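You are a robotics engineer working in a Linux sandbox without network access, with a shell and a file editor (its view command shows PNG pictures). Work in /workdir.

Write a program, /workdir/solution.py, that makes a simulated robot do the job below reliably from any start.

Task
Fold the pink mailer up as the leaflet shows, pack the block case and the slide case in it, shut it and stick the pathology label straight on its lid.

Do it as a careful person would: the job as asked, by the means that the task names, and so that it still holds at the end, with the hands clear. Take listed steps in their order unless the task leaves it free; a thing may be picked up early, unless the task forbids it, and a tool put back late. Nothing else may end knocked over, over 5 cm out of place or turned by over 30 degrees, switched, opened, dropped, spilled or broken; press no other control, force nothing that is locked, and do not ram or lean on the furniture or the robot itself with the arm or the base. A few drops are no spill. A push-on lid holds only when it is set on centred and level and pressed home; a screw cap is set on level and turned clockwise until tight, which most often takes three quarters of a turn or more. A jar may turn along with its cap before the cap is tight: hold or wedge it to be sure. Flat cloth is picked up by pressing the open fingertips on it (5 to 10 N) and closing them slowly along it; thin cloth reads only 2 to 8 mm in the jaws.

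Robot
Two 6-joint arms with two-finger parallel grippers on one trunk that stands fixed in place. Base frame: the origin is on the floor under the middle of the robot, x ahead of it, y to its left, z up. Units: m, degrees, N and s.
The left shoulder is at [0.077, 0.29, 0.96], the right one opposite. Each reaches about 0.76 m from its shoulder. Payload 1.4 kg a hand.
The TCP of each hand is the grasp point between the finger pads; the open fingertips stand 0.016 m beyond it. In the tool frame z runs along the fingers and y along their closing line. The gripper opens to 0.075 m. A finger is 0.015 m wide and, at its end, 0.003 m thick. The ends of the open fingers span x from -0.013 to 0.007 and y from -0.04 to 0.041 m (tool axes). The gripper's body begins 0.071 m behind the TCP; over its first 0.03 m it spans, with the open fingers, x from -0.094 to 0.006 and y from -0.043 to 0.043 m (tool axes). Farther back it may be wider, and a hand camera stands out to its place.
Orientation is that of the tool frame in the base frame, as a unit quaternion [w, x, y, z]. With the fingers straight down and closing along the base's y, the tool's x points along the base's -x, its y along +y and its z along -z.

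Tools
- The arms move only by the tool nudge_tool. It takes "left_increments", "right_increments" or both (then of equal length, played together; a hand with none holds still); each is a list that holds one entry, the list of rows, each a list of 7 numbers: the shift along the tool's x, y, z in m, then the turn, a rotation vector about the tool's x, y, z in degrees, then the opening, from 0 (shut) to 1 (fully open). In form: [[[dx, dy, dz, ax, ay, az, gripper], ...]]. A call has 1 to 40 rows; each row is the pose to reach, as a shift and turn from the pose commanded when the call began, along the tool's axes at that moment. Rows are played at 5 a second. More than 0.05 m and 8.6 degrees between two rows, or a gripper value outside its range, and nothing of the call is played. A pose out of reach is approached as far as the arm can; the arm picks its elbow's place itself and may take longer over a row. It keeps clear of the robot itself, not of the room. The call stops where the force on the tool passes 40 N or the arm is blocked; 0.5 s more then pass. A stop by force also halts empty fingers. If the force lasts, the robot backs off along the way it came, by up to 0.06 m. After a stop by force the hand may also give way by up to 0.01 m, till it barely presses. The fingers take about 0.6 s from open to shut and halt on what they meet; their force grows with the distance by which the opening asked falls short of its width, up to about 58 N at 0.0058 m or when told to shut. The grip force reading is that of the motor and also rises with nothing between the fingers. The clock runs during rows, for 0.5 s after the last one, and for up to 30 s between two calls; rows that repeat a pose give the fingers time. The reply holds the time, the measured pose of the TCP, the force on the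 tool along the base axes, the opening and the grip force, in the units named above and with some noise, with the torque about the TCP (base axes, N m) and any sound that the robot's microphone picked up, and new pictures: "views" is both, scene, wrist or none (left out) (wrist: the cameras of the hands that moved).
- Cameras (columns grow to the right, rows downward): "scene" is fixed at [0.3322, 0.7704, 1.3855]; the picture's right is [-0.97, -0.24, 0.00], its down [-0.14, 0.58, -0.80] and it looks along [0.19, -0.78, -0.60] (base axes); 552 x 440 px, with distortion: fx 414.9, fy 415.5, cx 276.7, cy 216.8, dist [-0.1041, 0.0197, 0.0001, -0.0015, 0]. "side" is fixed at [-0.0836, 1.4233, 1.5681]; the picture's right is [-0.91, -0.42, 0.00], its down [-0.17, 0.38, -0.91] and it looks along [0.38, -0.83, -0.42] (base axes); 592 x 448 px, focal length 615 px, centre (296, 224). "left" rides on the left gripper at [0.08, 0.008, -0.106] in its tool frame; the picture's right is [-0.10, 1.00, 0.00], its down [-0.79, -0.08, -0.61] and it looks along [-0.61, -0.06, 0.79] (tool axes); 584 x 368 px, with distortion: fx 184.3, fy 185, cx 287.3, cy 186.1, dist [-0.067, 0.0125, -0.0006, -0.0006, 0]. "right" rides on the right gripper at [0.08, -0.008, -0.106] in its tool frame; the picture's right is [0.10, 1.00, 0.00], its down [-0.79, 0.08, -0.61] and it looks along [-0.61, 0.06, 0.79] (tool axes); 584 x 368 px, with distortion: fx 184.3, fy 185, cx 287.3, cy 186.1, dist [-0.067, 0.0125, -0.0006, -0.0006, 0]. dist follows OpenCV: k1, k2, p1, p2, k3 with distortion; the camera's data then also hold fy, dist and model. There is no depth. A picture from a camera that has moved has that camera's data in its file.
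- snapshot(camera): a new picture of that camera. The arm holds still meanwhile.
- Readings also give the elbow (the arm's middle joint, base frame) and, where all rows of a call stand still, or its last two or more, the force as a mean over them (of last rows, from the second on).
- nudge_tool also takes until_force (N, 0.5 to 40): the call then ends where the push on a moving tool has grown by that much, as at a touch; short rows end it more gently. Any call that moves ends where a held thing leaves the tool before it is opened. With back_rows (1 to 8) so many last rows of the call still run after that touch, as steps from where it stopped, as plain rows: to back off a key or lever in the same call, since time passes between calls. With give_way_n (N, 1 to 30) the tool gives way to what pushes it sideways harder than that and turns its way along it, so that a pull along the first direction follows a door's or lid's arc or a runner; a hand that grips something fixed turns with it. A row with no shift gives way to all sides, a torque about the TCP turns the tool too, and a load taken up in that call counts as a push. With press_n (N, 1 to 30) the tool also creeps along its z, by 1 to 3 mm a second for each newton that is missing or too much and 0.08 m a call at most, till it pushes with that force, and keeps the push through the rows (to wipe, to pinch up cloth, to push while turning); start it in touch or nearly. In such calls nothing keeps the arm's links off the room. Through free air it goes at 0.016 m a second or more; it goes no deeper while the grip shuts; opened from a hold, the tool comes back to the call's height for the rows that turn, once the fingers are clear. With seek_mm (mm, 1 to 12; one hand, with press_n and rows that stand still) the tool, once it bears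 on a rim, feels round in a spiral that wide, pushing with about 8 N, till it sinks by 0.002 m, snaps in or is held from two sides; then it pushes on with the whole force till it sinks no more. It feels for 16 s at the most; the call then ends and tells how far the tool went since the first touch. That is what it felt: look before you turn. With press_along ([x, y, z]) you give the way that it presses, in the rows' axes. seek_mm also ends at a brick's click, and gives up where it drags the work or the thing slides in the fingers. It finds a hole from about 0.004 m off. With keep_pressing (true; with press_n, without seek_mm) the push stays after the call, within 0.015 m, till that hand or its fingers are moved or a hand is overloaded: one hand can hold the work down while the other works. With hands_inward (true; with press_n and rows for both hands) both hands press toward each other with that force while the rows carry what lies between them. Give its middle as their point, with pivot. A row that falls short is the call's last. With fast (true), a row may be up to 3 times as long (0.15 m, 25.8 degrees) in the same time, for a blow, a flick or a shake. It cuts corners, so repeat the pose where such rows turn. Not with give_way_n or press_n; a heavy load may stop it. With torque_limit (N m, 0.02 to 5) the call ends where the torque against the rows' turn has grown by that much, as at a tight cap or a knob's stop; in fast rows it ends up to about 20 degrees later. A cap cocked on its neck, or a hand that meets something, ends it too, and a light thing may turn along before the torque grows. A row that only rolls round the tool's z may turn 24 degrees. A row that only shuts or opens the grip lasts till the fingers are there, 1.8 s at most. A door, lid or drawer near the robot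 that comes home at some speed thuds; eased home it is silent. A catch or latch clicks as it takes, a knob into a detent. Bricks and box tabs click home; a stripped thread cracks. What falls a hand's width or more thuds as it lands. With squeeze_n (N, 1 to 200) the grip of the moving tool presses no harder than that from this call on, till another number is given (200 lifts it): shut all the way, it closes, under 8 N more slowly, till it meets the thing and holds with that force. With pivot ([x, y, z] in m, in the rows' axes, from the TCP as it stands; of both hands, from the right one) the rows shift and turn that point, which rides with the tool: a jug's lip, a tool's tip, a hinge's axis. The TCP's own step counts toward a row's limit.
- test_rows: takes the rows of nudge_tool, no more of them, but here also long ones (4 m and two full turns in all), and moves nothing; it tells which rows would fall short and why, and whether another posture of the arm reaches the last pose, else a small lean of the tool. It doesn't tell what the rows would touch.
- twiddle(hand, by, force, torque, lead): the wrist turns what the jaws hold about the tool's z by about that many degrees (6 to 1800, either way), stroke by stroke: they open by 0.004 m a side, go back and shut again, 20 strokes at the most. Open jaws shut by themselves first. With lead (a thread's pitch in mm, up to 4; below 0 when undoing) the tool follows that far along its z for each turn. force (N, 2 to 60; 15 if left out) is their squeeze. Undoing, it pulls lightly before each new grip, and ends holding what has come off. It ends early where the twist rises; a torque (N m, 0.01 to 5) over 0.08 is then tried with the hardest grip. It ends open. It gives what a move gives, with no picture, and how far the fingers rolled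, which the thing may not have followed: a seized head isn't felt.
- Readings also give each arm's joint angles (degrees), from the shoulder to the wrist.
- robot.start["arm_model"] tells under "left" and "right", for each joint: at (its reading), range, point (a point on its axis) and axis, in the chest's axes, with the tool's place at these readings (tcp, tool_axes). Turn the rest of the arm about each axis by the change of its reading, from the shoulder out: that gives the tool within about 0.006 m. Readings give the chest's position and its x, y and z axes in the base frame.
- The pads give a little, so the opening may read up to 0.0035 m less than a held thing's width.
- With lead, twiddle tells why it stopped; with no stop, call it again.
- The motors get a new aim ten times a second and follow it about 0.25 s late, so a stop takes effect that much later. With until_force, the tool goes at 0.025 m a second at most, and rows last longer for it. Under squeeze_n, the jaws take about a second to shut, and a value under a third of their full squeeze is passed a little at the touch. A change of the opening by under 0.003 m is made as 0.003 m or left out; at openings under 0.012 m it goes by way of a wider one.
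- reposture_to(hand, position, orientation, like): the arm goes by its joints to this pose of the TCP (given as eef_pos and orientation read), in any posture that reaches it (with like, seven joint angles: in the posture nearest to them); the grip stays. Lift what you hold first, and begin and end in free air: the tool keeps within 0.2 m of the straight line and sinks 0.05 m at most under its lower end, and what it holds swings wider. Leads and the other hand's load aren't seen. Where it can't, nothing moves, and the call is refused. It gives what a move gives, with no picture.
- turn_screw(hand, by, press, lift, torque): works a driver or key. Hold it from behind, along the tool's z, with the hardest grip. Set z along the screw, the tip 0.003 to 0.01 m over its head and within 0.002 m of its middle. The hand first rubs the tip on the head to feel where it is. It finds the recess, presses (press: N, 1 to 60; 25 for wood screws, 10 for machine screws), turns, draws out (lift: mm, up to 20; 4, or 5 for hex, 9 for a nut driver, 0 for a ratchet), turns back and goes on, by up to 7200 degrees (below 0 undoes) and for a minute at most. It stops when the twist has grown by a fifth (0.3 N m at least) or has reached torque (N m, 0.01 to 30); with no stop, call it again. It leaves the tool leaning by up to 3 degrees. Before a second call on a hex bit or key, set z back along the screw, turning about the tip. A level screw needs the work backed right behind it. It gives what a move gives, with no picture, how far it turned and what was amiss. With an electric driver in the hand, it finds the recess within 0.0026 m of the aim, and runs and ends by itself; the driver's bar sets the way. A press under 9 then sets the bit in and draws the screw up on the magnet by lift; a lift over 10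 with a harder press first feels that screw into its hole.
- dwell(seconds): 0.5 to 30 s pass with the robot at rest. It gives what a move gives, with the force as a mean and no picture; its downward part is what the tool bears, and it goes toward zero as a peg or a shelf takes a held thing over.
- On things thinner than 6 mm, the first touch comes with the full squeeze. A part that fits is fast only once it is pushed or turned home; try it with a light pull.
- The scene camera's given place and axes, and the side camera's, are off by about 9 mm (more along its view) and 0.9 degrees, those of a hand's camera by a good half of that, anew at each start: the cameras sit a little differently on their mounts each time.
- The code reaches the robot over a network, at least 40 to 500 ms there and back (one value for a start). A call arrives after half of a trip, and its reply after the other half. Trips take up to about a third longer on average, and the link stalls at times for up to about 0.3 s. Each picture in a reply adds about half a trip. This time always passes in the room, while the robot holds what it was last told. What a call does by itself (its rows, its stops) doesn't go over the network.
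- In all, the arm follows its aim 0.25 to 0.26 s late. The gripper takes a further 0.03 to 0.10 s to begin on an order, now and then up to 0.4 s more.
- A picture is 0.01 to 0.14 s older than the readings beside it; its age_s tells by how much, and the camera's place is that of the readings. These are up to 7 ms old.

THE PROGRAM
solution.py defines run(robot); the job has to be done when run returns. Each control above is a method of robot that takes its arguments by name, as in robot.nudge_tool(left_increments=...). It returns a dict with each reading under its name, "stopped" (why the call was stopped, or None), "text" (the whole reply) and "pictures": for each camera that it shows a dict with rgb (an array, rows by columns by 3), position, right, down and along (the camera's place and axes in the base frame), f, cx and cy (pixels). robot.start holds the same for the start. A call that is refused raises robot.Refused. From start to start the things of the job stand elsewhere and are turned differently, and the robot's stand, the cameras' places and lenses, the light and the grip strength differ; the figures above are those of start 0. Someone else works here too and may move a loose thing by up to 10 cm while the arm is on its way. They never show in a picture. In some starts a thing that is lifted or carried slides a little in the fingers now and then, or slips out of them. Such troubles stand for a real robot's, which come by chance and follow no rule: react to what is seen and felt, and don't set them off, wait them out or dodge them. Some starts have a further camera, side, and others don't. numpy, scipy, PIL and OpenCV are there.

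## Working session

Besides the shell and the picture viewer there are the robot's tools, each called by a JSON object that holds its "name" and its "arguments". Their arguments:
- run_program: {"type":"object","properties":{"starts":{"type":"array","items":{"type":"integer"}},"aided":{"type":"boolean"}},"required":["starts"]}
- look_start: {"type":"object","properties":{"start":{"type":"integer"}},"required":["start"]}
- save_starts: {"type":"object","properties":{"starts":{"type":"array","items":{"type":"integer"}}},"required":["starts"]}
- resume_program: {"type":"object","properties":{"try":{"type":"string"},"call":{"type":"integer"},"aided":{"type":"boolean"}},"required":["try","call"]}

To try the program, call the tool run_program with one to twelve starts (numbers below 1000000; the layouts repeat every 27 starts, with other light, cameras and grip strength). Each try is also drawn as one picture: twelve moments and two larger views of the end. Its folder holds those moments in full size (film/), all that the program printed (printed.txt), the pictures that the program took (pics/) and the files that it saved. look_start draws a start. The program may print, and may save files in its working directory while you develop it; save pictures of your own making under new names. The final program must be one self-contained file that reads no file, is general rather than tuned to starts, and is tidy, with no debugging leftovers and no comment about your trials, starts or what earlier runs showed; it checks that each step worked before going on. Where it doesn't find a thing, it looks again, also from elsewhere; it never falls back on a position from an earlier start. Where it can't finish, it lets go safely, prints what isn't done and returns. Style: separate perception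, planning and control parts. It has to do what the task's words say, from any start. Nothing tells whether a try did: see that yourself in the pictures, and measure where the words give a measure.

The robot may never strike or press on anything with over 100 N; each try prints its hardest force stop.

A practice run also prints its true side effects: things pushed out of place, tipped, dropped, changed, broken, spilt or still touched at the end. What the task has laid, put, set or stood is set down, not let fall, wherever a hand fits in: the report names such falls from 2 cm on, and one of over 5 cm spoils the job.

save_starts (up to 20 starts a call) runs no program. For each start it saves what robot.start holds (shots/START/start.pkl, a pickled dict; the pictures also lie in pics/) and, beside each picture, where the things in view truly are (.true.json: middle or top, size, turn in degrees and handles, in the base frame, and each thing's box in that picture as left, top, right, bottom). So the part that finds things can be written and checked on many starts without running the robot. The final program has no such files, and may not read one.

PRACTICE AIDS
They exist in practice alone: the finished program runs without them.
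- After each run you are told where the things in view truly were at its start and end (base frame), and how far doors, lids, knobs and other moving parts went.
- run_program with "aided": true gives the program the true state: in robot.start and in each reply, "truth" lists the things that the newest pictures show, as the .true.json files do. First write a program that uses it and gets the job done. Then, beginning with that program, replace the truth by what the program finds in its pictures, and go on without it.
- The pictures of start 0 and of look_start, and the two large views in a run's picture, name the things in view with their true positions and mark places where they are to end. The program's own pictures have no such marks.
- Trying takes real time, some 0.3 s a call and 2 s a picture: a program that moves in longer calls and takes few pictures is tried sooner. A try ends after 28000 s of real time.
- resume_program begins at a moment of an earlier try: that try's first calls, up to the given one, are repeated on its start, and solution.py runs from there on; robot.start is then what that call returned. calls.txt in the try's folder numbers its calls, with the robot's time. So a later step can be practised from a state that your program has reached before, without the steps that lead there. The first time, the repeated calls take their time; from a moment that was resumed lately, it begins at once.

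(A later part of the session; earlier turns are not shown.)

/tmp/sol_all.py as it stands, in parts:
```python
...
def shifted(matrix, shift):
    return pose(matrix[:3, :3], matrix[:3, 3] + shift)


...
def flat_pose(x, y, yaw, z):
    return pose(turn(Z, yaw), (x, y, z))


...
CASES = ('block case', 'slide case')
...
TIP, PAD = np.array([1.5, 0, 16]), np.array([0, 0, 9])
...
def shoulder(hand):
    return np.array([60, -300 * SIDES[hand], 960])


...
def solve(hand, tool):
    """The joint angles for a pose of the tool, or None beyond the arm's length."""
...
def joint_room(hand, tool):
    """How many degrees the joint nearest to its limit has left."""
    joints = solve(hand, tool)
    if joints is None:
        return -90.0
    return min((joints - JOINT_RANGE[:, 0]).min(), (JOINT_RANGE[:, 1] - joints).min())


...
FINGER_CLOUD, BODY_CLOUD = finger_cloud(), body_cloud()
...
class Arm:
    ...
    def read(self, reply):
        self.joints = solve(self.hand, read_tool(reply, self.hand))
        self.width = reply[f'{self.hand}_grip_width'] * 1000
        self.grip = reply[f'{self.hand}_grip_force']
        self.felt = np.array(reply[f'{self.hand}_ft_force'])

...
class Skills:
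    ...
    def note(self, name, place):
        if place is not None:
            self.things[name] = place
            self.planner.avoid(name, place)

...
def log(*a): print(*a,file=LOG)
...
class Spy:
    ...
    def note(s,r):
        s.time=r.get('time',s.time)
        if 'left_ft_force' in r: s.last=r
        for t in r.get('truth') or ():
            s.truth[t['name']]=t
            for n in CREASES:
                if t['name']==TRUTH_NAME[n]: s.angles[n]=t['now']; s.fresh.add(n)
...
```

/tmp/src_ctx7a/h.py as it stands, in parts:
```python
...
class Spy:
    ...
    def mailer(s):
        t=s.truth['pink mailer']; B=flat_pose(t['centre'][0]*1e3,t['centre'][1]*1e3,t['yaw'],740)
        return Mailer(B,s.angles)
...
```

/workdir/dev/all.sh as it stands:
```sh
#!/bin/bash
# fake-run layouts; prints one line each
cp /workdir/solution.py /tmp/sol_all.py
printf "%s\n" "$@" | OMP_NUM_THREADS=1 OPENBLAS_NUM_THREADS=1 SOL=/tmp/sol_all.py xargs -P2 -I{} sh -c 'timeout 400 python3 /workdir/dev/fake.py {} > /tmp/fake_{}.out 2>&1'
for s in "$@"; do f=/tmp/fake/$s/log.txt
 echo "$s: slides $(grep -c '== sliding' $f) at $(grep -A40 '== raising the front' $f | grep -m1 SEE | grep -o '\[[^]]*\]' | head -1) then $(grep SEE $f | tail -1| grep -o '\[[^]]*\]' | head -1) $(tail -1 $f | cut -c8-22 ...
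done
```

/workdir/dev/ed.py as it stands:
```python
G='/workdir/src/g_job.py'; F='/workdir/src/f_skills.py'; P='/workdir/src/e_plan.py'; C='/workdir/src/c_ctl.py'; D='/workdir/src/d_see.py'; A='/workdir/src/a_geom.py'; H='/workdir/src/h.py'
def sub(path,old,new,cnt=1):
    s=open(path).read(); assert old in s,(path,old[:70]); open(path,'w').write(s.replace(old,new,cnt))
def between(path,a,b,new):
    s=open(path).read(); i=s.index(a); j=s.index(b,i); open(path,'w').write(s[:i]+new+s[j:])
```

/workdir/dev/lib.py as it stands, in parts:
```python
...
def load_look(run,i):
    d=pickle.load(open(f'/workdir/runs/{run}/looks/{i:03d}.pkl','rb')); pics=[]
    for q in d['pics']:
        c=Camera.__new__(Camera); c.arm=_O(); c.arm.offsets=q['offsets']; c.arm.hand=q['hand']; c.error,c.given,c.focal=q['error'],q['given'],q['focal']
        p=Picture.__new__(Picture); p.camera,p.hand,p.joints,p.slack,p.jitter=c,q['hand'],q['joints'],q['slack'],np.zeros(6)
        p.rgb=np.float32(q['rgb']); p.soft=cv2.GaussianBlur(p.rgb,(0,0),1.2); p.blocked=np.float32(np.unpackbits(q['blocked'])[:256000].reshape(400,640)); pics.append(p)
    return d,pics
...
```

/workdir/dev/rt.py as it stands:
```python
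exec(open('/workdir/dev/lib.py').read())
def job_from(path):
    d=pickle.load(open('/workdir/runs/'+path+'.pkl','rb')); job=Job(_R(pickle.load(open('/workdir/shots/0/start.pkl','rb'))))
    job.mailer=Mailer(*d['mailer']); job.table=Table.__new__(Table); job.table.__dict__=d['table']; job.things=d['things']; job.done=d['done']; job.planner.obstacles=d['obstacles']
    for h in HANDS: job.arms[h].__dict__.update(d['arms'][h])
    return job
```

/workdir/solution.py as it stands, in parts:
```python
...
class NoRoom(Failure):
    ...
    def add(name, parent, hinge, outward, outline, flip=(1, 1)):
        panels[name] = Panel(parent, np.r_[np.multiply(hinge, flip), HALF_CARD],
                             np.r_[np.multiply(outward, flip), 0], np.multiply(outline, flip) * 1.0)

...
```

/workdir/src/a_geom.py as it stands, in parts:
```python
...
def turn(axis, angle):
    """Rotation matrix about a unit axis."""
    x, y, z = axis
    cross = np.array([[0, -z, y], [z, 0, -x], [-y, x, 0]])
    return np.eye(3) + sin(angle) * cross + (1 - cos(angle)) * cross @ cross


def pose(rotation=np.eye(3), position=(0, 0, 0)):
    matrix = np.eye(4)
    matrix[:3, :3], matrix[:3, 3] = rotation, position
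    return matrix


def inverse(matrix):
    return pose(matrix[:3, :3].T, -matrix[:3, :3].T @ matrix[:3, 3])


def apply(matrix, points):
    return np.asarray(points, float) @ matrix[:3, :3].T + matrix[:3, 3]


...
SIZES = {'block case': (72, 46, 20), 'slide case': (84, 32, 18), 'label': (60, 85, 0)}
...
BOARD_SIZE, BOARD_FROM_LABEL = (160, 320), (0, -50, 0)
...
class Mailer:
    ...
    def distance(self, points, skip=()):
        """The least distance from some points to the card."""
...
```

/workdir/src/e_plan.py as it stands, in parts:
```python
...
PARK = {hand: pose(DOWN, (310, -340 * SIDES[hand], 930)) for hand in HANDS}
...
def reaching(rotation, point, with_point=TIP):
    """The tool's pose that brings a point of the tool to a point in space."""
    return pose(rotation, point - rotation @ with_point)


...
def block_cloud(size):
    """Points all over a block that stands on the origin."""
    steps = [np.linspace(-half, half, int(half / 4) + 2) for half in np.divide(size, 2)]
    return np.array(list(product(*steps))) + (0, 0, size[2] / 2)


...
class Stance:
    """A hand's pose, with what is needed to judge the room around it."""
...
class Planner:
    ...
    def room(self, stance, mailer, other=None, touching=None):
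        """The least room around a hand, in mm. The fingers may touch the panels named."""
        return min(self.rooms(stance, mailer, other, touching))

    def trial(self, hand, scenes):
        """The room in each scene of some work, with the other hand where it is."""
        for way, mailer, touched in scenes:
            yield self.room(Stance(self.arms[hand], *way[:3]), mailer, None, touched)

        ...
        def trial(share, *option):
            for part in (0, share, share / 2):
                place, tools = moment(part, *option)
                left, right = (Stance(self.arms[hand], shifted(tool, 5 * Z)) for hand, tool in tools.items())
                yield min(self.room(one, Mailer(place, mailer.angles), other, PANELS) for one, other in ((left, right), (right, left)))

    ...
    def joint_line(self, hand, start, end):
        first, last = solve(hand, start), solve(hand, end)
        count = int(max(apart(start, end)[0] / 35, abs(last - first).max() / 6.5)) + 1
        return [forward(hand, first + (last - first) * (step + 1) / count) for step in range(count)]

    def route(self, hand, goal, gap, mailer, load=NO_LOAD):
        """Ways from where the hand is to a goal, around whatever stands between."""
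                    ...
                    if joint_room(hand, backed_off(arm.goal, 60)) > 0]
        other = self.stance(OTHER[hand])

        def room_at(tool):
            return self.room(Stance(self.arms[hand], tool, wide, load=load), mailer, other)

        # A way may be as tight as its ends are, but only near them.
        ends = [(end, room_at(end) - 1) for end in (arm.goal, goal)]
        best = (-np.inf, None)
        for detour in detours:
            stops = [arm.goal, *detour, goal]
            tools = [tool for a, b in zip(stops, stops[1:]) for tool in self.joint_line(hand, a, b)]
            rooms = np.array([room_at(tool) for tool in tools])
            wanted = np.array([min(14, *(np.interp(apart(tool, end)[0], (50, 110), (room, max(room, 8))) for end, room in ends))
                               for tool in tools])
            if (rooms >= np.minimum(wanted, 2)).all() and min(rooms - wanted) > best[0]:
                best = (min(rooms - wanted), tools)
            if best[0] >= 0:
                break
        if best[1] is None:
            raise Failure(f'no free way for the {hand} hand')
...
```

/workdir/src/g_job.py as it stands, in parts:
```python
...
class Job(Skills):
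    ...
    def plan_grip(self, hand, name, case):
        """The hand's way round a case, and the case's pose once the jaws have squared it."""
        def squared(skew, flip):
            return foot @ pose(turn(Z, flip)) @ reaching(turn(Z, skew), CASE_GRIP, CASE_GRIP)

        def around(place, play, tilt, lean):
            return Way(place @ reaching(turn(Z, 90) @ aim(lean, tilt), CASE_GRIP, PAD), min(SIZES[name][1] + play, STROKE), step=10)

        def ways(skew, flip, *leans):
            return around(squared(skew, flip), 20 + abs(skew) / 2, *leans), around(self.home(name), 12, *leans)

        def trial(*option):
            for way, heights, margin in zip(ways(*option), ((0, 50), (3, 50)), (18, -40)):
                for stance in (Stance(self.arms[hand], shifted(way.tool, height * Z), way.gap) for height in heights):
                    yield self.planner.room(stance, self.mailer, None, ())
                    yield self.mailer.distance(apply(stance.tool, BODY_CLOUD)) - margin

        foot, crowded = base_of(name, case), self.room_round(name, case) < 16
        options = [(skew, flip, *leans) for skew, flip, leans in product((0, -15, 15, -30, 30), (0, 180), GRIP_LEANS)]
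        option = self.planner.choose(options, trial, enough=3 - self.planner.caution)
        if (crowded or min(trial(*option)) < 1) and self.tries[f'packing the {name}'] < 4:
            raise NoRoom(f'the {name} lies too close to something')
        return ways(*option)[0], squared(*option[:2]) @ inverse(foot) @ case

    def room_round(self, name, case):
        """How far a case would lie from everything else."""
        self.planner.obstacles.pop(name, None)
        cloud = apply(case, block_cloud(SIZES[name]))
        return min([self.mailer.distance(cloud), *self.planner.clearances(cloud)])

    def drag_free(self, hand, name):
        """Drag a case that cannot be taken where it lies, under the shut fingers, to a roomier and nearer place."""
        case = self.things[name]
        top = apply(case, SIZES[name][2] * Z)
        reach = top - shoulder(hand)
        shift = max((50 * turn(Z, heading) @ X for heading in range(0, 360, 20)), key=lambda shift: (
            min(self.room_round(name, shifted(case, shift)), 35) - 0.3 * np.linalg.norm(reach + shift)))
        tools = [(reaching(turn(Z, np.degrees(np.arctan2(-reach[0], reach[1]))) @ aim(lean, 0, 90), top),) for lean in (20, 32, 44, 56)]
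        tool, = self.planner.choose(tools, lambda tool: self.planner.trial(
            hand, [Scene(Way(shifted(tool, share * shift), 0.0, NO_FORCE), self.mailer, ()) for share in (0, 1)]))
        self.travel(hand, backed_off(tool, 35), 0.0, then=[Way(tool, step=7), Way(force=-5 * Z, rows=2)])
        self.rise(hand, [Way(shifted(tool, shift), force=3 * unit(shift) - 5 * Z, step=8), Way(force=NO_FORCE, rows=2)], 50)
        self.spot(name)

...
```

```bash
cd /workdir; f=runs/085_start101; tail -45 $f/log.txt | head -22 | cut -c1-260; tail -32 $f/calls.txt | head -14 | cut -c1-400; ls $f/looks | tail -8; cat dev/lib.py
```

```text
   choose 7 plan_grip<hover<pack 31 [15, 180, 0, 30] [199.  81.  20.  50.  57.   7.   7. 146. 153. 180.]
   287 travel<hover R[175 147 59] e[0.5 -0.4 0.9] F[1 -4 -0] w75.0
 THING#42 block case 0.07 NONE
 FAILURE no free way for the right hand route<travel<visit
 FAILURE no free way for the right hand route<travel<visit
   289 travel<park L[-317 -101 176] e[0.9 0.5 0.1] F[-0 3 0] w26.5
 FAILURE no free way for the right hand route<travel<visit
   290 travel<visit R[362 11 125] e[0.0 -3.4 -2.9] F[-0 -0 1] w75.0
 THING#43 block case 0.19 [557.6 -163.2 744.5]-84.7 err[2.2 0.4 -3.5]0.3
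   choose 7 plan_grip<hover<pack 31 [15, 180, 0, 30] [199.  81.  20.  50.  57.   7.   7. 146. 153. 180.]
   choose 7 plan_grip<hover<pack 31 [15, 180, 0, 30] [199.  81.  20.  50.  57.   7.   7. 146. 153. 180.]
   292 travel<hover R[176 157 76] e[-2.8 9.8 18.4] F[2 3 6] w75.0
 THING#44 block case 0.28 [555.4 -160.2 745.6]-84.9 err[-1.0 -1.5 -2.4]0.1
   choose 7 plan_grip<hover<pack 31 [15, 180, 0, 30] [199.  81.  20.  50.  57.   7.   7. 146. 153. 180.]
   choose 7 plan_grip<hover<pack 31 [15, 180, 0, 30] [199.  81.  20.  50.  57.   7.   7. 146. 153. 180.]
   294 travel<hover R[176 157 75] e[0.4 12.5 16.2] F[2 4 10] w75.0
 THING#45 block case 0.24 [555.0 -162.0 744.4]-84.7 err[0.8 -2.1 -3.6]0.3
   choose 7 plan_grip<hover<pack 31 [15, 180, 0, 30] [199.  81.  20.  50.  57.   7.   7. 146. 153. 180.]
 FAILURE the block case does not stay in place hover<pack
   296 travel<park L[-318 -103 173] e[-0.4 -1.5 -2.5] F[1 -2 -1] w26.5
 FAILURE no free way for the right hand route<travel<park
   297 travel<park L[-318 -102 176] e[0.3 -1.0 -0.0] F[0 -1 -1] w26.5
278 656.9 s snapshot
279 658.4 s nudge_tool
280 666.1 s nudge_tool
281 666.3 s snapshot
282 676.5 s nudge_tool
283 678.2 s nudge_tool
284 681.4 s nudge_tool
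285 681.6 s snapshot
286 683.1 s nudge_tool
287 689.9 s nudge_tool
288 690.1 s snapshot
289 694.9 s nudge_tool
290 703.4 s nudge_tool
291 703.7 s snapshot
041.pkl
042.pkl
043.pkl
044.pkl
045.pkl
046.pkl
047.pkl
048.pkl
import glob,sys,pickle
for _f in sorted(glob.glob('/workdir/src/[a-g]_*.py')): exec(compile(open(_f).read(),_f,'exec'))
np.set_printoptions(precision=1, suppress=True, linewidth=170)
LIB=1
class _A:
    def __init__(s,h): s.goal=PARK[h]; s.hand=h; s.offsets=np.zeros(6); s.gap=0; s.force=NO_FORCE
PL=Planner({h:_A(h) for h in HANDS})
import json,time,os
class _R:
    def __init__(s,start): s.start=start
def truth_of(s): return {t['name']:t for c in ('side','scene','left','right') if os.path.exists(f'/workdir/shots/{s}/pics/000_{c}.true.json') for t in json.load(open(f'/workdir/shots/{s}/pics/000_{c}.true.json'))['things']}
def tpose(t,z=None): return flat_pose(t['centre'][0]*1e3,t['centre'][1]*1e3,t['yaw'],t['centre'][2]*1e3-t['size'][2]*500 if z is None else z)
def draw(pic,faces,colour=pink,radius=2,zoom=1):
    im=np.clip(pic.rgb,0,255)[...,::-1]*(1-.0*pic.blocked[...,None]); im=(255*(im/255)**.8).astype(np.uint8); im[...,0][pic.blocked>.5]//=3
    im=cv2.resize(im,None,fx=zoom,fy=zoom,interpolation=cv2.INTER_CUBIC)
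    if faces:
        e0=pic.expected_edges(faces)[0]; e,s=pic.find_edges(faces,colour,radius)
        for p,k in zip(e0.pixels,s): cv2.circle(im,tuple(int(v) for v in ((p+.5)*zoom-.5)*8),8,(0,int(255*k),int(255*(1-k))) if k>.3 else (255,0,0),-1,cv2.LINE_AA,3)
    return im[::-1,::-1].copy()
def montage(ims,nc=3,name='a'):
    ims=list(ims)
    while len(ims)%nc: ims.append(ims[0]*0)
    cv2.imwrite(f'/workdir/v/{name}.png',np.vstack([np.hstack(ims[i:i+nc]) for i in range(0,len(ims),nc)]))
class _O: pass
def load_look(run,i):
    d=pickle.load(open(f'/workdir/runs/{run}/looks/{i:03d}.pkl','rb')); pics=[]
    for q in d['pics']:
        c=Camera.__new__(Camera); c.arm=_O(); c.arm.offsets=q['offsets']; c.arm.hand=q['hand']; c.error,c.given,c.focal=q['error'],q['given'],q['focal']
        p=Picture.__new__(Picture); p.camera,p.hand,p.joints,p.slack,p.jitter=c,q['hand'],q['joints'],q['slack'],np.zeros(6)
        p.rgb=np.float32(q['rgb']); p.soft=cv2.GaussianBlur(p.rgb,(0,0),1.2); p.blocked=np.float32(np.unpackbits(q['blocked'])[:256000].reshape(400,640)); pics.append(p)
    return d,pics
def true_thing(d,name): return tpose(d['truth']['pathology label' if name=='label' else name])
def scatter(x,y,v,lo,hi,xo=(),yo=(),title='',W=480,H=400):
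    im=np.full((H,W,3),255,np.uint8); x0,x1,y0,y1=min(x),max(x),min(y),max(y); f=lambda a,b:(int(30+(a-x0)/(x1-x0)*(W-40)),int(H-20-(b-y0)/(y1-y0)*(H-40)))
    for a,b in zip(xo,yo): cv2.circle(im,f(a,b),1,(150,150,150),-1)
    col=cv2.applyColorMap(np.uint8(np.clip((np.asarray(v)-lo)/(hi-lo),0,1)*255)[:,None],cv2.COLORMAP_JET)[:,0]
    for a,b,c in zip(x,y,col): cv2.circle(im,f(a,b),3,tuple(map(int,c)),-1)
    cv2.putText(im,'%s x %.0f..%.0f y %.0f..%.0f'%(title,x0,x1,y0,y1),(5,14),0,.5,(0,0,0)); return im
```

```bash
cd /workdir; cat > /tmp/t.py <<'E'
exec(open('/workdir/dev/rt.py').read())
job=job_from('085_start101/ck_285')
d,p=load_look('085_start101',45)
case=flat_pose(555.4,-160.2,-84.9,745.6)
job.note('block case',case)
a=job.arms['right']
g=shifted(job.plan_grip('right','block case',case)[0].tool,45*Z)
job.note('block case',flat_pose(555,-162,-84.7,744.4))
a.goal=g; a.gap=75.; a.width=75.
job.arms['left'].goal=PARK['left']
print(solve('right',g), solve('right',PARK['right']))
pl=job.planner
def rooms(t): return np.array(pl.rooms(Stance(a,t,75.),job.mailer,None,None))
print(rooms(g))
for t in pl.joint_line('right',g,PARK['right']): print(t[:3,3],rooms(t))
for r in (40,90,160): print(r,rooms(shifted(g,r*Z)))
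for d in (X,-X,Y,-Y): print(d,rooms(shifted(g,35*d)),rooms(shifted(g,70*d)))
try: print(len(pl.route('right',PARK['right'],75.,job.mailer)))
except Failure as e: print(e)
E
python3 /tmp/t.py
```

```text
[ 10.2  49.7  73.2  38.8  65.9 -50.9] [ -7.7   6.5 109.1  64.4  90.   -7.7]
[146.2 302.6  20.  445.3  56.2  40.   39.3  11.9  35.7  30.1]
[ 536.8 -197.   826.8] [138.5 285.5  20.  456.7  69.6  40.   46.9  24.9  50.   43.5]
[ 517.1 -219.5  841.4] [130.8 262.6  20.  466.9  83.   40.   57.4  42.4  66.3  56.9]
[ 495.6 -240.6  855.3] [123.1 240.6  20.  474.2  96.2  40.   70.6  61.8  84.3  70.1]
[ 472.4 -260.   868.7] [115.4 219.7  20.  480.6 109.1  40.   83.5  82.7 101.8  84.7]
[ 447.7 -277.9  881.3] [107.8 201.9  20.  485.6 121.7  40.   96.1  99.4 118.2  98.6]
[ 421.7 -293.9  893. ] [100.1 187.9  20.  489.7 133.9  40.  108.3 118.1 133.9 114.3]
[ 394.8 -308.2  903.8] [ 92.4 178.   20.  492.3 145.4  40.  119.8 135.4 155.9 131.7]
[ 367.  -320.6  913.7] [ 84.7 165.9  20.  494.4 156.3  40.  130.7 153.  186.5 154. ]
[ 338.7 -331.2  922.4] [ 77.  146.   20.  495.9 166.4  40.  141.  184.6 218.1 176.8]
[ 310. -340.  930.] [ 69.3 129.4  20.  496.8 175.6  40.  160.1 211.4 244.9 193.1]
40 [124.6 314.   20.  440.1  96.2  40.   70.6  17.1  44.5  70.1]
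90 [ 94.  325.6  20.  428.3 146.2  40.  120.6  56.7  61.7 120.1]
160 [ 37.4 350.3  20.  419.9 216.2  40.  190.6 126.7 131.7 190.1]
[1. 0. 0.] [ 98.2 335.5  20.  449.4  56.2  40.   44.5  -5.5   9.3  30.1] [-110.]
[-1. -0. -0.] [165.8 270.   20.  440.   56.2  21.2  39.3  34.8  60.2  30.1] [182.2 238.   20.  431.3  56.2  20.7  30.6  58.9  81.7  30.1]
[0. 1. 0.] [144.7 302.7  20.  417.5  56.2  30.8  61.2  18.1  36.9  30.1] [133.6 303.   20.  386.8  56.2  16.9  74.7  38.4  41.8  30.1]
[-0. -1. -0.] [142.  302.7  20.  469.9  56.2  40.   30.6  10.9  36.6  30.1] [135.7 303.1  20.  490.7  56.2  40.   30.6  11.1  37.2  30.1]
10
```

```bash
cd /workdir; sed -i 's/^g=shifted.*/foot=base_of("block case",case); g=shifted(foot@pose(turn(Z,180))@reaching(turn(Z,15),CASE_GRIP,CASE_GRIP)@reaching(turn(Z,90)@aim(30,0),CASE_GRIP,PAD),45*Z)/' /tmp/t.py; python3 /tmp/t.py
```

```text
[ 22.2  68.4  36.6  76.3 120.   92.5] [ -7.7   6.5 109.1  64.4  90.   -7.7]
[ 33.7 310.8  20.  341.9  56.2  14.2  33.3  41.2  36.   30.1]
[ 544.9 -162.2  824. ] [ 35.9 308.   20.  352.8  66.2   1.5  44.6  33.8  42.2  40.2]
[ 535.5 -177.5  836. ] [ 38.1 297.4  20.  365.6  76.5   1.9  58.3  27.7  50.2  50.4]
[ 524.7 -192.7  847.8] [ 40.4 286.2  20.  380.2  86.8   9.5  61.2  36.5  59.7  60.8]
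[ 512.8 -207.8  859.2] [ 42.6 274.3  20.  395.9  97.2  25.1  71.6  47.4  70.6  71.1]
[ 499.7 -222.6  870.1] [ 44.8 262.8  20.  408.9 107.4  40.   81.8  59.5  80.5  81.3]
[ 485.6 -237.   880.4] [ 47.1 251.7  20.  423.6 117.3  40.   91.7  70.3  92.4  91.3]
[ 470.5 -251.   890. ] [ 49.3 241.2  20.  440.1 126.9  40.  101.3  83.8 104.4 100.8]
[ 454.6 -264.3  898.8] [ 51.5 231.3  20.  458.  135.9  40.  110.3  96.5 115.4 109.9]
[ 437.8 -277.   906.7] [ 53.7 222.2  20.  471.3 144.3  40.  118.7 108.5 124.4 118.3]
[ 420.5 -288.9  913.6] [ 56.  213.8  20.  477.4 152.   40.  126.4 119.8 135.5 125.9]
[ 402.6 -300.   919.4] [ 58.2 205.9  20.  482.7 158.7  40.  133.2 130.3 145.9 132.7]
[ 384.4 -310.1  924. ] [ 60.4 195.4  20.  486.7 164.5  40.  138.9 139.9 156.3 141.7]
[ 365.8 -319.3  927.4] [ 62.7 178.7  20.  490.1 169.2  40.  143.6 148.8 177.5 156.2]
[ 347.2 -327.3  929.6] [ 64.9 162.2  20.  493.  172.6  40.  147.  166.1 199.6 169.4]
[ 328.5 -334.2  930.4] [ 67.1 145.8  20.  495.2 174.8  40.  149.2 188.8 222.3 181.2]
[ 310. -340.  930.] [ 69.3 129.4  20.  496.8 175.6  40.  160.1 211.4 244.9 193.1]
40 [ -1.3 322.   20.  333.2  96.2  12.8  70.6  49.9  43.9  70.1]
90 [-110.]
160 [-110.]
[1. 0. 0.] [-110.] [-110.]
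[-1. -0. -0.] [ 64.3 279.6  20.  333.9  56.2  -0.5  33.3  46.5  60.5  30.1] [ 63.8 249.1  20.  329.   56.2   0.1  34.   60.4  86.1  30.1]
[0. 1. 0.] [-110.] [-110.]
[-0. -1. -0.] [ 58.9 309.6  20.  374.5  56.2  14.2  30.6  15.5  36.6  30.1] [ 77.5 308.4  20.  407.5  56.2  14.7  30.6  11.1  37.7  30.1]
no free way for the right hand
```

```bash
cd /workdir; cat > /tmp/e.py <<'E'
exec(open('/workdir/dev/ed.py').read())
sub(P,'''        best = (-np.inf, None)
        for detour in detours:
''','''        best = (-np.inf, None)
        asides = [shifted(arm.goal, turn(Z, heading) @ (70, 0, 10)) for heading in range(0, 360, 45)]
        last_resorts = ([aside] for aside in asides if best[1] is None and joint_room(hand, aside) > 0)
        for detour in chain(detours, last_resorts):
''')
between(G,'''        def trial(*option):
            for way, heights''','''        foot, crowded''','''        def trial(*option):
            taking, leaving = ways(*option)
            for way, height in ((taking, 0), (taking, 50), (leaving, 3), (leaving, 50)):
                tool = shifted(way.tool, height * Z)
                yield self.planner.room(Stance(self.arms[hand], tool, way.gap), self.mailer, None, ())
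                if way is taking:
                    yield self.mailer.distance(apply(tool, BODY_CLOUD)) - 18

''')
between(G,'''        case = self.things[name]
        top = apply''','''        tools = [(reaching(turn(Z, np.degrees''','''        case, board = self.things[name], self.things['label'] @ pose(position=BOARD_FROM_LABEL)
        top = apply(case, SIZES[name][2] * Z)
        reach = top - shoulder(hand)

        def worth(shift):
            off_mailer = self.mailer.distance(apply(shifted(case, shift), block_cloud(SIZES[name])))
            on_board = min(np.divide(BOARD_SIZE, 2) - abs(apply(inverse(board), top + shift)[:2]))
            return (min(self.room_round(name, shifted(case, shift)), 35) + 0.5 * off_mailer + 2 * min(on_board, 15)
                    - 0.3 * np.linalg.norm(reach + shift))

        shift = max((50 * turn(Z, heading) @ X for heading in range(0, 360, 20)), key=worth)
''')
E
python3 /tmp/e.py; python3 /tmp/t.py | tail -1; grep -n "def distance" -A14 src/a_geom.py; cat dev/t4.py
```

```text
19
199:    def distance(self, points, skip=()):
200-        """The least distance from some points to the card."""
201-        least = np.inf
202-        for name, frame in self.frames().items():
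203-            if name in skip:
204-                continue
205-            outline = PANELS[name].outline
206-            local = apply(inverse(frame), points) - (0, 0, HALF_CARD)
207-            beside = np.maximum(outline.min(0) - local[:, :2], local[:, :2] - outline.max(0))
208-            local = local[np.maximum(beside.max(1), abs(local[:, 2])) < min(least, 40)]
209-            if len(local):
210-                beside = np.maximum(outline_distance(outline, local[:, :2]), 0)
211-                least = min(least, np.hypot(beside, local[:, 2]).min())
212-        return min(least - HALF_CARD, 40)
213-
exec(open('/workdir/dev/rt.py').read())
import re
ch=Planner.choose
def spy(s,options,trial,enough=14):
    o=ch(s,options,trial,enough); print(o,np.array(list(trial(*o))).round(),end=' '); return o
Planner.choose=spy
for r in sorted(glob.glob('runs/'+sys.argv[1])):
    print(r[5:].replace('_start',':').ljust(7),end=' ')
    for name in CASES:
        m=re.search(r'== packing the %s \| call (\d+)'%name,open(r+'/log.txt').read())
        if not m: continue
        job=job_from(r[5:]+'/ck_'+m.group(1))
        try: job.plan_grip('right',name,job.things[name])
        except Exception as e: print('FAIL',repr(e)[:30],end=' ')
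    print()
```

```bash
cd /workdir; cat > /tmp/t2.py <<'E'
exec(open('/workdir/dev/rt.py').read())
import re
class Done(Exception): pass
for r in sorted(glob.glob('runs/085*')):
    print(r[5:].replace('_start',':').ljust(7),end=' ')
    for name in CASES:
        m=re.search(r'== packing the %s \| call (\d+)'%name,open(r+'/log.txt').read())
        if not m: continue
        job=job_from(r[5:]+'/ck_'+m.group(1))
        board=job.things['label']@pose(position=BOARD_FROM_LABEL)
        job.travel=lambda *a,**k:None
        def rise(hand,ways,h):
            p=apply(ways[0].tool,TIP); print(apply(inverse(board),job.things[name][:3,3])[:2].round(),'->',apply(inverse(board),p)[:2].round(),(p-job.things[name][:3,3])[:2].round(),end='   '); raise Done
        job.rise=rise
        try: job.drag_free('right',name)
        except Done: pass
        except Exception as e: print('FAIL',repr(e)[:30],end=' ')
    print()
E
python3 /tmp/t2.py; python3 dev/t4.py '085*' | cut -c1-200
```

```text
085:101 [ -1. -47.] -> [-51. -53.] [-9. 49.]   
085:102 [ -0. -48.] -> [-50. -53.] [-9. 49.]   [  -1. -118.] -> [  40. -146.] [-25. -43.]   
085:103 [  0. -50.] -> [ 50. -54.] [ -9. -49.]   [  -0. -121.] -> [  45. -142.] [-25. -43.]   
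085:104 [ -0. -48.] -> [-50. -54.] [-9. 49.]   [  -1. -118.] -> [  41. -146.] [-25. -43.]   
085:105 [ -5. -48.] -> [ 45. -49.] [ -9. -49.]   [  -4. -120.] -> [  43. -138.] [-25. -43.]   
085:106 [ -4. -50.] -> [ 45. -61.] [ -9. -49.]   [  -7. -124.] -> [  41. -135.] [ -9. -49.]   
085:63  [ -5. -48.] -> [ 45. -51.] [ -9. -49.]   FAIL NoRoom('there is no room for t 
085:86  [  3. -56.] -> [-47. -49.] [ 9. 49.]   [   5. -123.] -> [  49. -147.] [-25. -43.]   
085:89  [ -3. -49.] -> [ 47. -58.] [ -9. -49.]   [  -3. -121.] -> [  40. -146.] [-25. -43.]   
085:90  [ -5. -48.] -> [ 45. -51.] [ -9. -49.]   FAIL NoRoom('there is no room for t 
085:94  [ -2. -48.] -> [ 47. -55.] [ -9. -49.]   [  -0. -119.] -> [  44. -143.] [-25. -43.]   
085:98  [  1. -50.] -> [-49. -58.] [-9. 49.]   [   0. -120.] -> [ -44. -144.] [-25.  43.]   
085:101 (0, 0, 10, 36) [ 3. 22. 10. 22.  2. 20.] 
085:102 (0, 0, 10, 36) [ 4. 22. 11. 22.  2. 20.] (0, 0, 0, 30) [20. 22. 20. 22.  6. 11.] 
085:103 (0, 0, 10, 33) [ 5. 22. 13. 22.  3. 15.] (0, 0, 0, 30) [20. 22. 20. 22.  6. 13.] 
085:104 (0, 0, 10, 33) [ 4. 22. 11. 22.  3. 16.] (0, 0, 0, 30) [20. 22. 20. 22.  7.  5.] 
085:105 (0, 0, 10, 33) [ 4. 22. 12. 22.  3. 16.] (-30, 0, 0, 30) [20.  3. 20.  9.  6. 12.] 
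085:106 (0, 0, 10, 33) [ 4. 22. 12. 22.  2. 15.] (0, 0, 0, 30) [20. 22. 20. 22.  6. 10.] 
085:63  (0, 0, 14, 35) [ 7. 22. 13. 22.  1. 20.] (0, 0, 0, 30) [20.  7. 20. 10.  5. 12.] 
085:86  (0, 0, 10, 33) [ 7. 22. 19. 22.  2. 17.] (0, 0, 0, 30) [20. 22. 20. 22.  6. 15.] 
085:89  (0, 0, 10, 36) [ 5. 11. 12. 22.  2. 20.] (-15, 0, 0, 30) [20.  4. 20. 22.  5. 11.] 
085:90  (0, 0, 14, 35) [ 7. 22. 12. 22.  2. 20.] (0, 0, 0, 30) [20. 12. 20. 15.  7. 12.] 
085:94  (0, 0, 10, 33) [ 2. 22. 11. 22.  2. 16.] (0, 0, 0, 30) [20. 22. 20. 22.  5. 12.] 
085:98  (0, 0, 10, 33) [ 5. 22. 13. 22.  3. 17.] (0, 0, 0, 30) [20. 22. 20. 22.  6. 14.] 
```

```bash
cd /workdir; ./mk dev/m0.py; dev/all.sh 3 2 7 1 26 9 20
```

```text
3: slides 2 at [413.0 185.0 -90.0] then [410.0 55.0 -90.0] call 317 850s N   0!
2: slides 2 at [413.0 200.0 -90.0] then [410.0 70.0 -90.0] call 314 836s N   0!
7: slides 2 at [413.0 165.0 -90.0] then [410.0 50.0 -90.0] call 317 836s N   0!
1: slides 2 at [433.0 45.0 -90.0] then [433.0 45.0 -90.0] call 319 842s N   0!
26: slides 4 at [443.0 60.0 -90.0] then [445.0 20.0 -90.0] call 329 864s N   0!
9: slides 4 at [443.0 110.0 -90.0] then [440.0 20.0 -90.0] call 329 870s N   0!
20: slides 2 at [420.0 80.0 -88.5] then [410.0 20.0 -90.0] call 316 842s N   0!
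```

```bash
cd /workdir; sed -i 's/2 \* min(on_board, 15)/2 * min(on_board, 28)/' src/g_job.py; python3 /tmp/t2.py | head -5; mkdir -p bak/086; cp src/*.py bak/086/; cat src/[a-g]_*.py > solution.py; python3 -m pyflakes solution.py 2>&1 | head; dev/all.sh 3 20 2>&1 | tail -3; cat /tmp/fake_3.out | head; head -40 solution.py; wc solution.py
```

```text
085:101 [ -1. -47.] -> [-51. -53.] [-9. 49.]   
085:102 [ -0. -48.] -> [-50. -53.] [-9. 49.]   [  -1. -118.] -> [  47. -131.] [ -9. -49.]   
085:103 [  0. -50.] -> [ 50. -54.] [ -9. -49.]   [  -0. -121.] -> [  50. -125.] [ -9. -49.]   
085:104 [ -0. -48.] -> [-50. -54.] [-9. 49.]   [  -1. -118.] -> [  48. -130.] [ -9. -49.]   
085:105 [ -5. -48.] -> [ 45. -49.] [ -9. -49.]   [  -4. -120.] -> [  46. -121.] [ -9. -49.]   
python3.13: No module named pyflakes
20: slides 2 at [420.0 80.0 -88.5] then [410.0 20.0 -90.0] call 316 842s N Traceback (most recent call last):
  File "/workdir/dev/fake.py", line 5, in <module>
      0!
Traceback (most recent call last):
  File "/workdir/dev/fake.py", line 5, in <module>
    G={'__name__':'sol'}; src=open(os.environ.get('SOL','/workdir/solution.py')).read(); i=src.index('# ---------------- development harness'); exec(compile(src[:i],'solution.py','exec'),G)
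                                                                                           ~~~~~~~~~^^^^^^^^^^^^^^^^^^^^^^^^^^^^^^^^^^^^^^^^^^
ValueError: substring not found
"""Fold a mailer, pack two cases in it, shut it and label it.

Lengths are in mm and angles in degrees; metres occur only where the robot is spoken to.
The mailer's frame has x to its right, y toward its lid and z up from the table.
"""
import re
from collections import Counter, namedtuple
from contextlib import suppress
from functools import partial
from itertools import chain, islice, permutations, product

import cv2
import numpy as np
from scipy.ndimage import distance_transform_edt
from scipy.spatial import cKDTree
from scipy.spatial.transform import Rotation
from scipy.stats import siegelslopes

# ----------------------------------------------------------------------------------------------
# Geometry
# ----------------------------------------------------------------------------------------------

X, Y, Z = np.eye(3)


class Failure(Exception):
    """A step could not be done."""


class NoRoom(Failure):
    """No way of doing a step keeps clear of the things around."""


def sin(angle):
    return np.sin(np.radians(angle))


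def cos(angle):
    return np.cos(np.radians(angle))

  2475  15098 129850 solution.py
```

```bash
cd /workdir; cat > dev/undef.py <<'E'
import ast,builtins,symtable,sys
src=open('/workdir/solution.py').read()
G={}; exec(compile(src,'solution.py','exec'),G)
used=set()
def walk(t):
    for s in t.get_symbols():
        if s.is_global() and s.is_referenced():
            used.add(s.get_name())
            if s.get_name() not in G and not hasattr(builtins,s.get_name()): print('UNDEFINED',s.get_name(),t.get_name())
    for c in t.get_children(): walk(c)
walk(symtable.symtable(src,'s','exec'))
print('unused globals',[k for k in G if k not in used and not k.startswith('__')])
tree=ast.parse(src); attrs={n.attr for n in ast.walk(tree) if isinstance(n,ast.Attribute)}
print('unused methods',[f.name for c in ast.walk(tree) if isinstance(c,ast.ClassDef) for f in c.body if isinstance(f,ast.FunctionDef) and f.name not in attrs and not f.name.startswith('__')])
print('long',[(i+1,len(l)) for i,l in enumerate(src.split('\n')) if len(l)>140]); print('truth' in src, 'open(' in src)
E
python3 dev/undef.py
```

```text
UNDEFINED name top
UNDEFINED panel top
UNDEFINED crease top
UNDEFINED size top
UNDEFINED hand top
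UNDEFINED side top
UNDEFINED sign top
UNDEFINED x top
UNDEFINED y top
unused globals ['block_faces', 'run']
unused methods []
long [(1826, 141), (2031, 141), (2041, 141), (2190, 150)]
False False
```

```bash
cd /workdir; grep -n "block_faces" src/*.py dev/*.py | head; grep -n "def block_faces" -B3 -A16 src/*.py
```

```text
src/d_see.py:105:def block_faces(length, width, height):
src/d_see.py:115:THING_FACES = {name: block_faces(*size) for name, size in SIZES.items()}
src/d_see.py-102-    return faces
src/d_see.py-103-
src/d_see.py-104-
src/d_see.py:105:def block_faces(length, width, height):
src/d_see.py-106-    parts = [(pose(position=height * Z), rectangle(length, width), 1)]
src/d_see.py-107-    if height:
src/d_see.py-108-        parts += [(np.eye(4), rectangle(length, width), 0)]
src/d_see.py-109-        for sign in (-1, 1):
src/d_see.py-110-            parts += [(pose(turn(X, 90), (0, sign * width / 2, height / 2)), rectangle(length, height), 1),
src/d_see.py-111-                      (pose(turn(Y, 90), (sign * length / 2, 0, height / 2)), rectangle(height, width), 1)]
src/d_see.py-112-    return [Face(frame, sheet, np.full(len(sheet.points), shown)) for frame, sheet, shown in parts]
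src/d_see.py-113-
src/d_see.py-114-
src/d_see.py-115-THING_FACES = {name: block_faces(*size) for name, size in SIZES.items()}
src/d_see.py-116-
src/d_see.py-117-
src/d_see.py-118-def thing_faces(name, place):
src/d_see.py-119-    return [face._replace(frame=place @ face.frame) for face in THING_FACES[name]]
src/d_see.py-120-
src/d_see.py-121-
```

{"name": "run_program", "arguments": {"starts": [128,108,109,110,112,114,116,118,121,123,126,134]}}

```text
start 128: the program ran to its end; ended at 1096 s after 444 calls; force stops 0; side effects: none; picture: runs/086_start128/film.png
truly, at the start (base frame, m): pink mailer middle [0.389, 0.033, 0.741], turned -87.0 degrees; block case middle [0.563, -0.236, 0.758], turned -87.0 degrees; pink mailer inside top [0.393, 0.034, 0.743], turned -87.0 degrees; slide case middle [0.491, -0.24, 0.757], turned -87.0 degrees; pathology label middle [0.664, -0.231, 0.823], turned -87.0 degrees; pink mailer front wall middle [0.306, 0.029, 0.741], turned to 0.0 degrees (shut 90.0, open 0.0); pink mailer left front ear middle [0.303, 0.132, 0.741], turned to -0.0 degrees (shut 90.0, open 0.0); pink mailer right front ear middle [0.312, -0.073, 0.741], turned to -0.0 degrees (shut 90.0, open 0.0); pink mailer left outer wall middle [0.384, 0.148, 0.741], turned to -0.0 degrees (shut 90.0, open 0.0); pink mailer right inner wall middle [0.398, -0.15, 0.741], turned to -0.0 degrees (shut 90.0, open 0.0); pink mailer right outer wall middle [0.395, -0.081, 0.741], turned to -0.0 degrees (shut 90.0, open 0.0); pink mailer left wall top middle [0.382, 0.183, 0.741], turned to -0.0 degrees (shut 90.0, open 0.0); pink mailer right wall top middle [0.396, -0.116, 0.741], turned to -0.0 degrees (shut 90.0, open 0.0); pink mailer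 back wall middle [0.472, 0.037, 0.741], turned to -0.0 degrees (shut 90.0, open 0.0); pink mailer left inner wall middle [0.38, 0.217, 0.741], turned to -0.0 degrees (shut 90.0, open 0.0); pink mailer left back ear middle [0.466, 0.14, 0.741], turned to 0.0 degrees (shut 90.0, open 0.0)
truly, at the end (base frame, m): pink mailer middle [0.433, 0.037, 0.741], turned -89.0 degrees; block case middle [0.439, 0.01, 0.753], turned -178.0 degrees; pink mailer inside top [0.437, 0.037, 0.743], turned -89.0 degrees; slide case middle [0.439, 0.064, 0.752], turned -178.0 degrees; pathology label middle [0.432, 0.016, 0.804], turned -88.0 degrees; pink mailer left wall top middle [0.431, 0.117, 0.805], turned to 80.1 degrees (shut 90.0, open 0.0); pink mailer left front ear middle [0.402, 0.117, 0.772], turned to 89.5 degrees (shut 90.0, open 0.0); pink mailer left outer wall middle [0.431, 0.121, 0.773], turned to 89.6 degrees (shut 90.0, open 0.0); pink mailer left inner wall middle [0.431, 0.114, 0.775], turned to 99.1 degrees (shut 90.0, open 0.0); pink mailer left lid wing middle [0.433, 0.105, 0.78], turned to 101.1 degrees (shut 90.0, open 0.0); pink mailer left back ear middle [0.46, 0.118, 0.771], turned to 89.5 degrees (shut 90.0, open 0.0); pink mailer right wall top middle [0.435, -0.043, 0.805], turned to 81.8 degrees (shut 90.0, open 0.0); pink mailer front wall middle [0.381, 0.036, 0.773], turned to 89.2 degrees (shut 90.0, open 0.0); pink mailer tuck flap middle [0.384, 0.036, 0.772], turned to 88.1 degrees (shut 90.0, open 0.0); pink mailer lid middle [0.433, 0.037, 0.802], turned to 91.5 degrees (shut 90.0, open 0.0); pink mailer right front ear middle [0.406, -0.043, 0.772], turned to 89.5 degrees (shut 90.0, open 0.0)
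truly, parts that move: pink mailer front wall turns from 90 (shut) to 0 (open) degrees: 0 at the start, 0 to 145.7 on the way, 89.2 at the end; pink mailer left front ear turns from 90 (shut) to 0 (open) degrees: -0 at the start, -26.3 to 158.9 on the way, 89.5 at the end; pink mailer right front ear turns from 90 (shut) to 0 (open) degrees: -0 at the start, -25.6 to 159.3 on the way, 89.5 at the end; pink mailer left outer wall turns from 90 (shut) to 0 (open) degrees: -0 at the start, -0 to 90.4 on the way, 89.6 at the end; pink mailer right inner wall turns from 90 (shut) to 0 (open) degrees: -0 at the start, -0 to 111.3 on the way, 97.5 at the end; pink mailer right outer wall turns from 90 (shut) to 0 (open) degrees: -0 at the start, -0 to 90.5 on the way, 89.6 at the end; pink mailer left wall top turns from 90 (shut) to 0 (open) degrees: -0 at the start, -0 to 98.3 on the way, 80.1 at the end; pink mailer right wall top turns from 90 (shut) to 0 (open) degrees: -0 at the start, -0 to 98.2 on the way, 81.8 at the end

start 108: the program ran to its end; ended at 1091 s after 447 calls; force stops 1, the hardest at 40 N; side effects: none; picture: runs/086_start108/film.png
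truly, at the start (base frame, m): pink mailer middle [0.431, 0.192, 0.741], turned -110.0 degrees; block case middle [0.547, -0.183, 0.758], turned -102.0 degrees; pink mailer inside top [0.434, 0.191, 0.743], turned -110.0 degrees; slide case middle [0.477, -0.168, 0.757], turned -102.0 degrees; pathology label middle [0.646, -0.204, 0.823], turned -102.0 degrees; pink mailer right front ear middle [0.318, 0.125, 0.741], turned to -0.0 degrees (shut 90.0, open 0.0); pink mailer front wall middle [0.353, 0.221, 0.741], turned to 0.0 degrees (shut 90.0, open 0.0); pink mailer right outer wall middle [0.39, 0.085, 0.741], turned to -0.0 degrees (shut 90.0, open 0.0); pink mailer right wall top middle [0.378, 0.052, 0.741], turned to -0.0 degrees (shut 90.0, open 0.0); pink mailer right inner wall middle [0.366, 0.02, 0.741], turned to -0.0 degrees (shut 90.0, open 0.0); pink mailer left front ear middle [0.39, 0.317, 0.741], turned to -0.0 degrees (shut 90.0, open 0.0); pink mailer right back ear middle [0.471, 0.068, 0.741], turned to 0.0 degrees (shut 90.0, open 0.0); pink mailer back wall middle [0.509, 0.163, 0.741], turned to -0.0 degrees (shut 90.0, open 0.0); pink mailer left outer wall middle [0.471, 0.3, 0.741], turned to -0.0 degrees (shut 90.0, open 0.0); pink mailer left wall top middle [0.483, 0.333, 0.741], turned to -0.0 degrees (shut 90.0, open 0.0); pink mailer left back ear middle [0.543, 0.26, 0.741], turned to 0.0 degrees (shut 90.0, open 0.0)
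truly, at the end (base frame, m): pink mailer middle [0.428, 0.04, 0.741], turned -90.0 degrees; block case middle [0.435, 0.012, 0.753], turned -178.0 degrees; pink mailer inside top [0.432, 0.04, 0.743], turned -90.0 degrees; slide case middle [0.431, 0.069, 0.752], turned -174.0 degrees; pathology label middle [0.427, 0.023, 0.804], turned -94.0 degrees; pink mailer left wall top middle [0.428, 0.121, 0.805], turned to 82.2 degrees (shut 90.0, open 0.0); pink mailer left front ear middle [0.399, 0.12, 0.772], turned to 89.5 degrees (shut 90.0, open 0.0); pink mailer left outer wall middle [0.428, 0.124, 0.773], turned to 89.6 degrees (shut 90.0, open 0.0); pink mailer left inner wall middle [0.428, 0.117, 0.775], turned to 97.1 degrees (shut 90.0, open 0.0); pink mailer left lid wing middle [0.429, 0.108, 0.78], turned to 101.1 degrees (shut 90.0, open 0.0); pink mailer left back ear middle [0.456, 0.12, 0.771], turned to 89.5 degrees (shut 90.0, open 0.0); pink mailer right wall top middle [0.428, -0.04, 0.805], turned to 83.0 degrees (shut 90.0, open 0.0); pink mailer front wall middle [0.376, 0.04, 0.773], turned to 89.2 degrees (shut 90.0, open 0.0); pink mailer tuck flap middle [0.379, 0.04, 0.772], turned to 88.1 degrees (shut 90.0, open 0.0); pink mailer lid middle [0.428, 0.04, 0.802], turned to 91.5 degrees (shut 90.0, open 0.0); pink mailer right front ear middle [0.399, -0.04, 0.772], turned to 89.5 degrees (shut 90.0, open 0.0)
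truly, parts that move: pink mailer right front ear turns from 90 (shut) to 0 (open) degrees: -0 at the start, -25.8 to 157.3 on the way, 89.5 at the end; pink mailer front wall turns from 90 (shut) to 0 (open) degrees: 0 at the start, 0 to 145.8 on the way, 89.2 at the end; pink mailer right outer wall turns from 90 (shut) to 0 (open) degrees: -0 at the start, -0 to 90.5 on the way, 89.6 at the end; pink mailer right wall top turns from 90 (shut) to 0 (open) degrees: -0 at the start, -0 to 98.2 on the way, 83 at the end; pink mailer right inner wall turns from 90 (shut) to 0 (open) degrees: -0 at the start, -0 to 109.3 on the way, 96.3 at the end; pink mailer left front ear turns from 90 (shut) to 0 (open) degrees: -0 at the start, -26.2 to 158.3 on the way, 89.5 at the end; pink mailer right back ear turns from 90 (shut) to 0 (open) degrees: 0 at the start, 0 to 164.8 on the way, 89.5 at the end; pink mailer back wall turns from 90 (shut) to 0 (open) degrees: -0 at the start, -0.1 to 91.2 on the way, 91.2 at the end

start 109: the program ran to its end; ended at 1093 s after 482 calls; force stops 0; side effects: none; picture: runs/086_start109/film.png
truly, at the start (base frame, m): pink mailer middle [0.478, 0.057, 0.741], turned -112.0 degrees; block case middle [0.638, -0.224, 0.758], turned -95.0 degrees; pink mailer inside top [0.482, 0.055, 0.743], turned -112.0 degrees; slide case middle [0.566, -0.217, 0.757], turned -95.0 degrees; pathology label middle [0.738, -0.233, 0.823], turned -95.0 degrees; pink mailer right front ear middle [0.364, -0.007, 0.741], turned to -0.0 degrees (shut 90.0, open 0.0); pink mailer front wall middle [0.402, 0.088, 0.741], turned to 0.0 degrees (shut 90.0, open 0.0); pink mailer right inner wall middle [0.409, -0.113,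 0.741], turned to -0.0 degrees (shut 90.0, open 0.0); pink mailer right wall top middle [0.422, -0.082, 0.741], turned to -0.0 degrees (shut 90.0, open 0.0); pink mailer right outer wall middle [0.435, -0.05, 0.741], turned to -0.0 degrees (shut 90.0, open 0.0); pink mailer left front ear middle [0.442, 0.182, 0.741], turned to -0.0 degrees (shut 90.0, open 0.0); pink mailer right back ear middle [0.515, -0.069, 0.741], turned to 0.0 degrees (shut 90.0, open 0.0); pink mailer left outer wall middle [0.522, 0.163, 0.741], turned to -0.0 degrees (shut 90.0, open 0.0); pink mailer back wall middle [0.555, 0.025, 0.741], turned to -0.0 degrees (shut 90.0, open 0.0); pink mailer left wall top middle [0.535, 0.195, 0.741], turned to -0.0 degrees (shut 90.0, open 0.0); pink mailer right lid wing middle [0.594, -0.094, 0.741], turned to 0.0 degrees (shut 90.0, open 0.0)
truly, at the end (base frame, m): pink mailer middle [0.482, 0.053, 0.741], turned -92.0 degrees; block case middle [0.485, 0.027, 0.753], turned -180.0 degrees; pink mailer inside top [0.486, 0.053, 0.743], turned -92.0 degrees; slide case middle [0.488, 0.081, 0.752], turned 179.0 degrees; pathology label middle [0.482, 0.03, 0.804], turned -92.0 degrees; pink mailer left wall top middle [0.485, 0.133, 0.805], turned to 79.5 degrees (shut 90.0, open 0.0); pink mailer left front ear middle [0.456, 0.134, 0.772], turned to 89.5 degrees (shut 90.0, open 0.0); pink mailer left outer wall middle [0.485, 0.136, 0.773], turned to 89.7 degrees (shut 90.0, open 0.0); pink mailer left inner wall middle [0.485, 0.129, 0.775], turned to 99.7 degrees (shut 90.0, open 0.0); pink mailer left lid wing middle [0.486, 0.12, 0.78], turned to 100.8 degrees (shut 90.0, open 0.0); pink mailer left back ear middle [0.513, 0.132, 0.771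], turned to 89.5 degrees (shut 90.0, open 0.0); pink mailer front wall middle [0.43, 0.055, 0.773], turned to 89.2 degrees (shut 90.0, open 0.0); pink mailer tuck flap middle [0.433, 0.055, 0.772], turned to 88.1 degrees (shut 90.0, open 0.0); pink mailer lid middle [0.482, 0.053, 0.802], turned to 91.5 degrees (shut 90.0, open 0.0); pink mailer right wall top middle [0.478, -0.027, 0.805], turned to 81.4 degrees (shut 90.0, open 0.0); pink mailer right front ear middle [0.449, -0.026, 0.772], turned to 89.5 degrees (shut 90.0, open 0.0)
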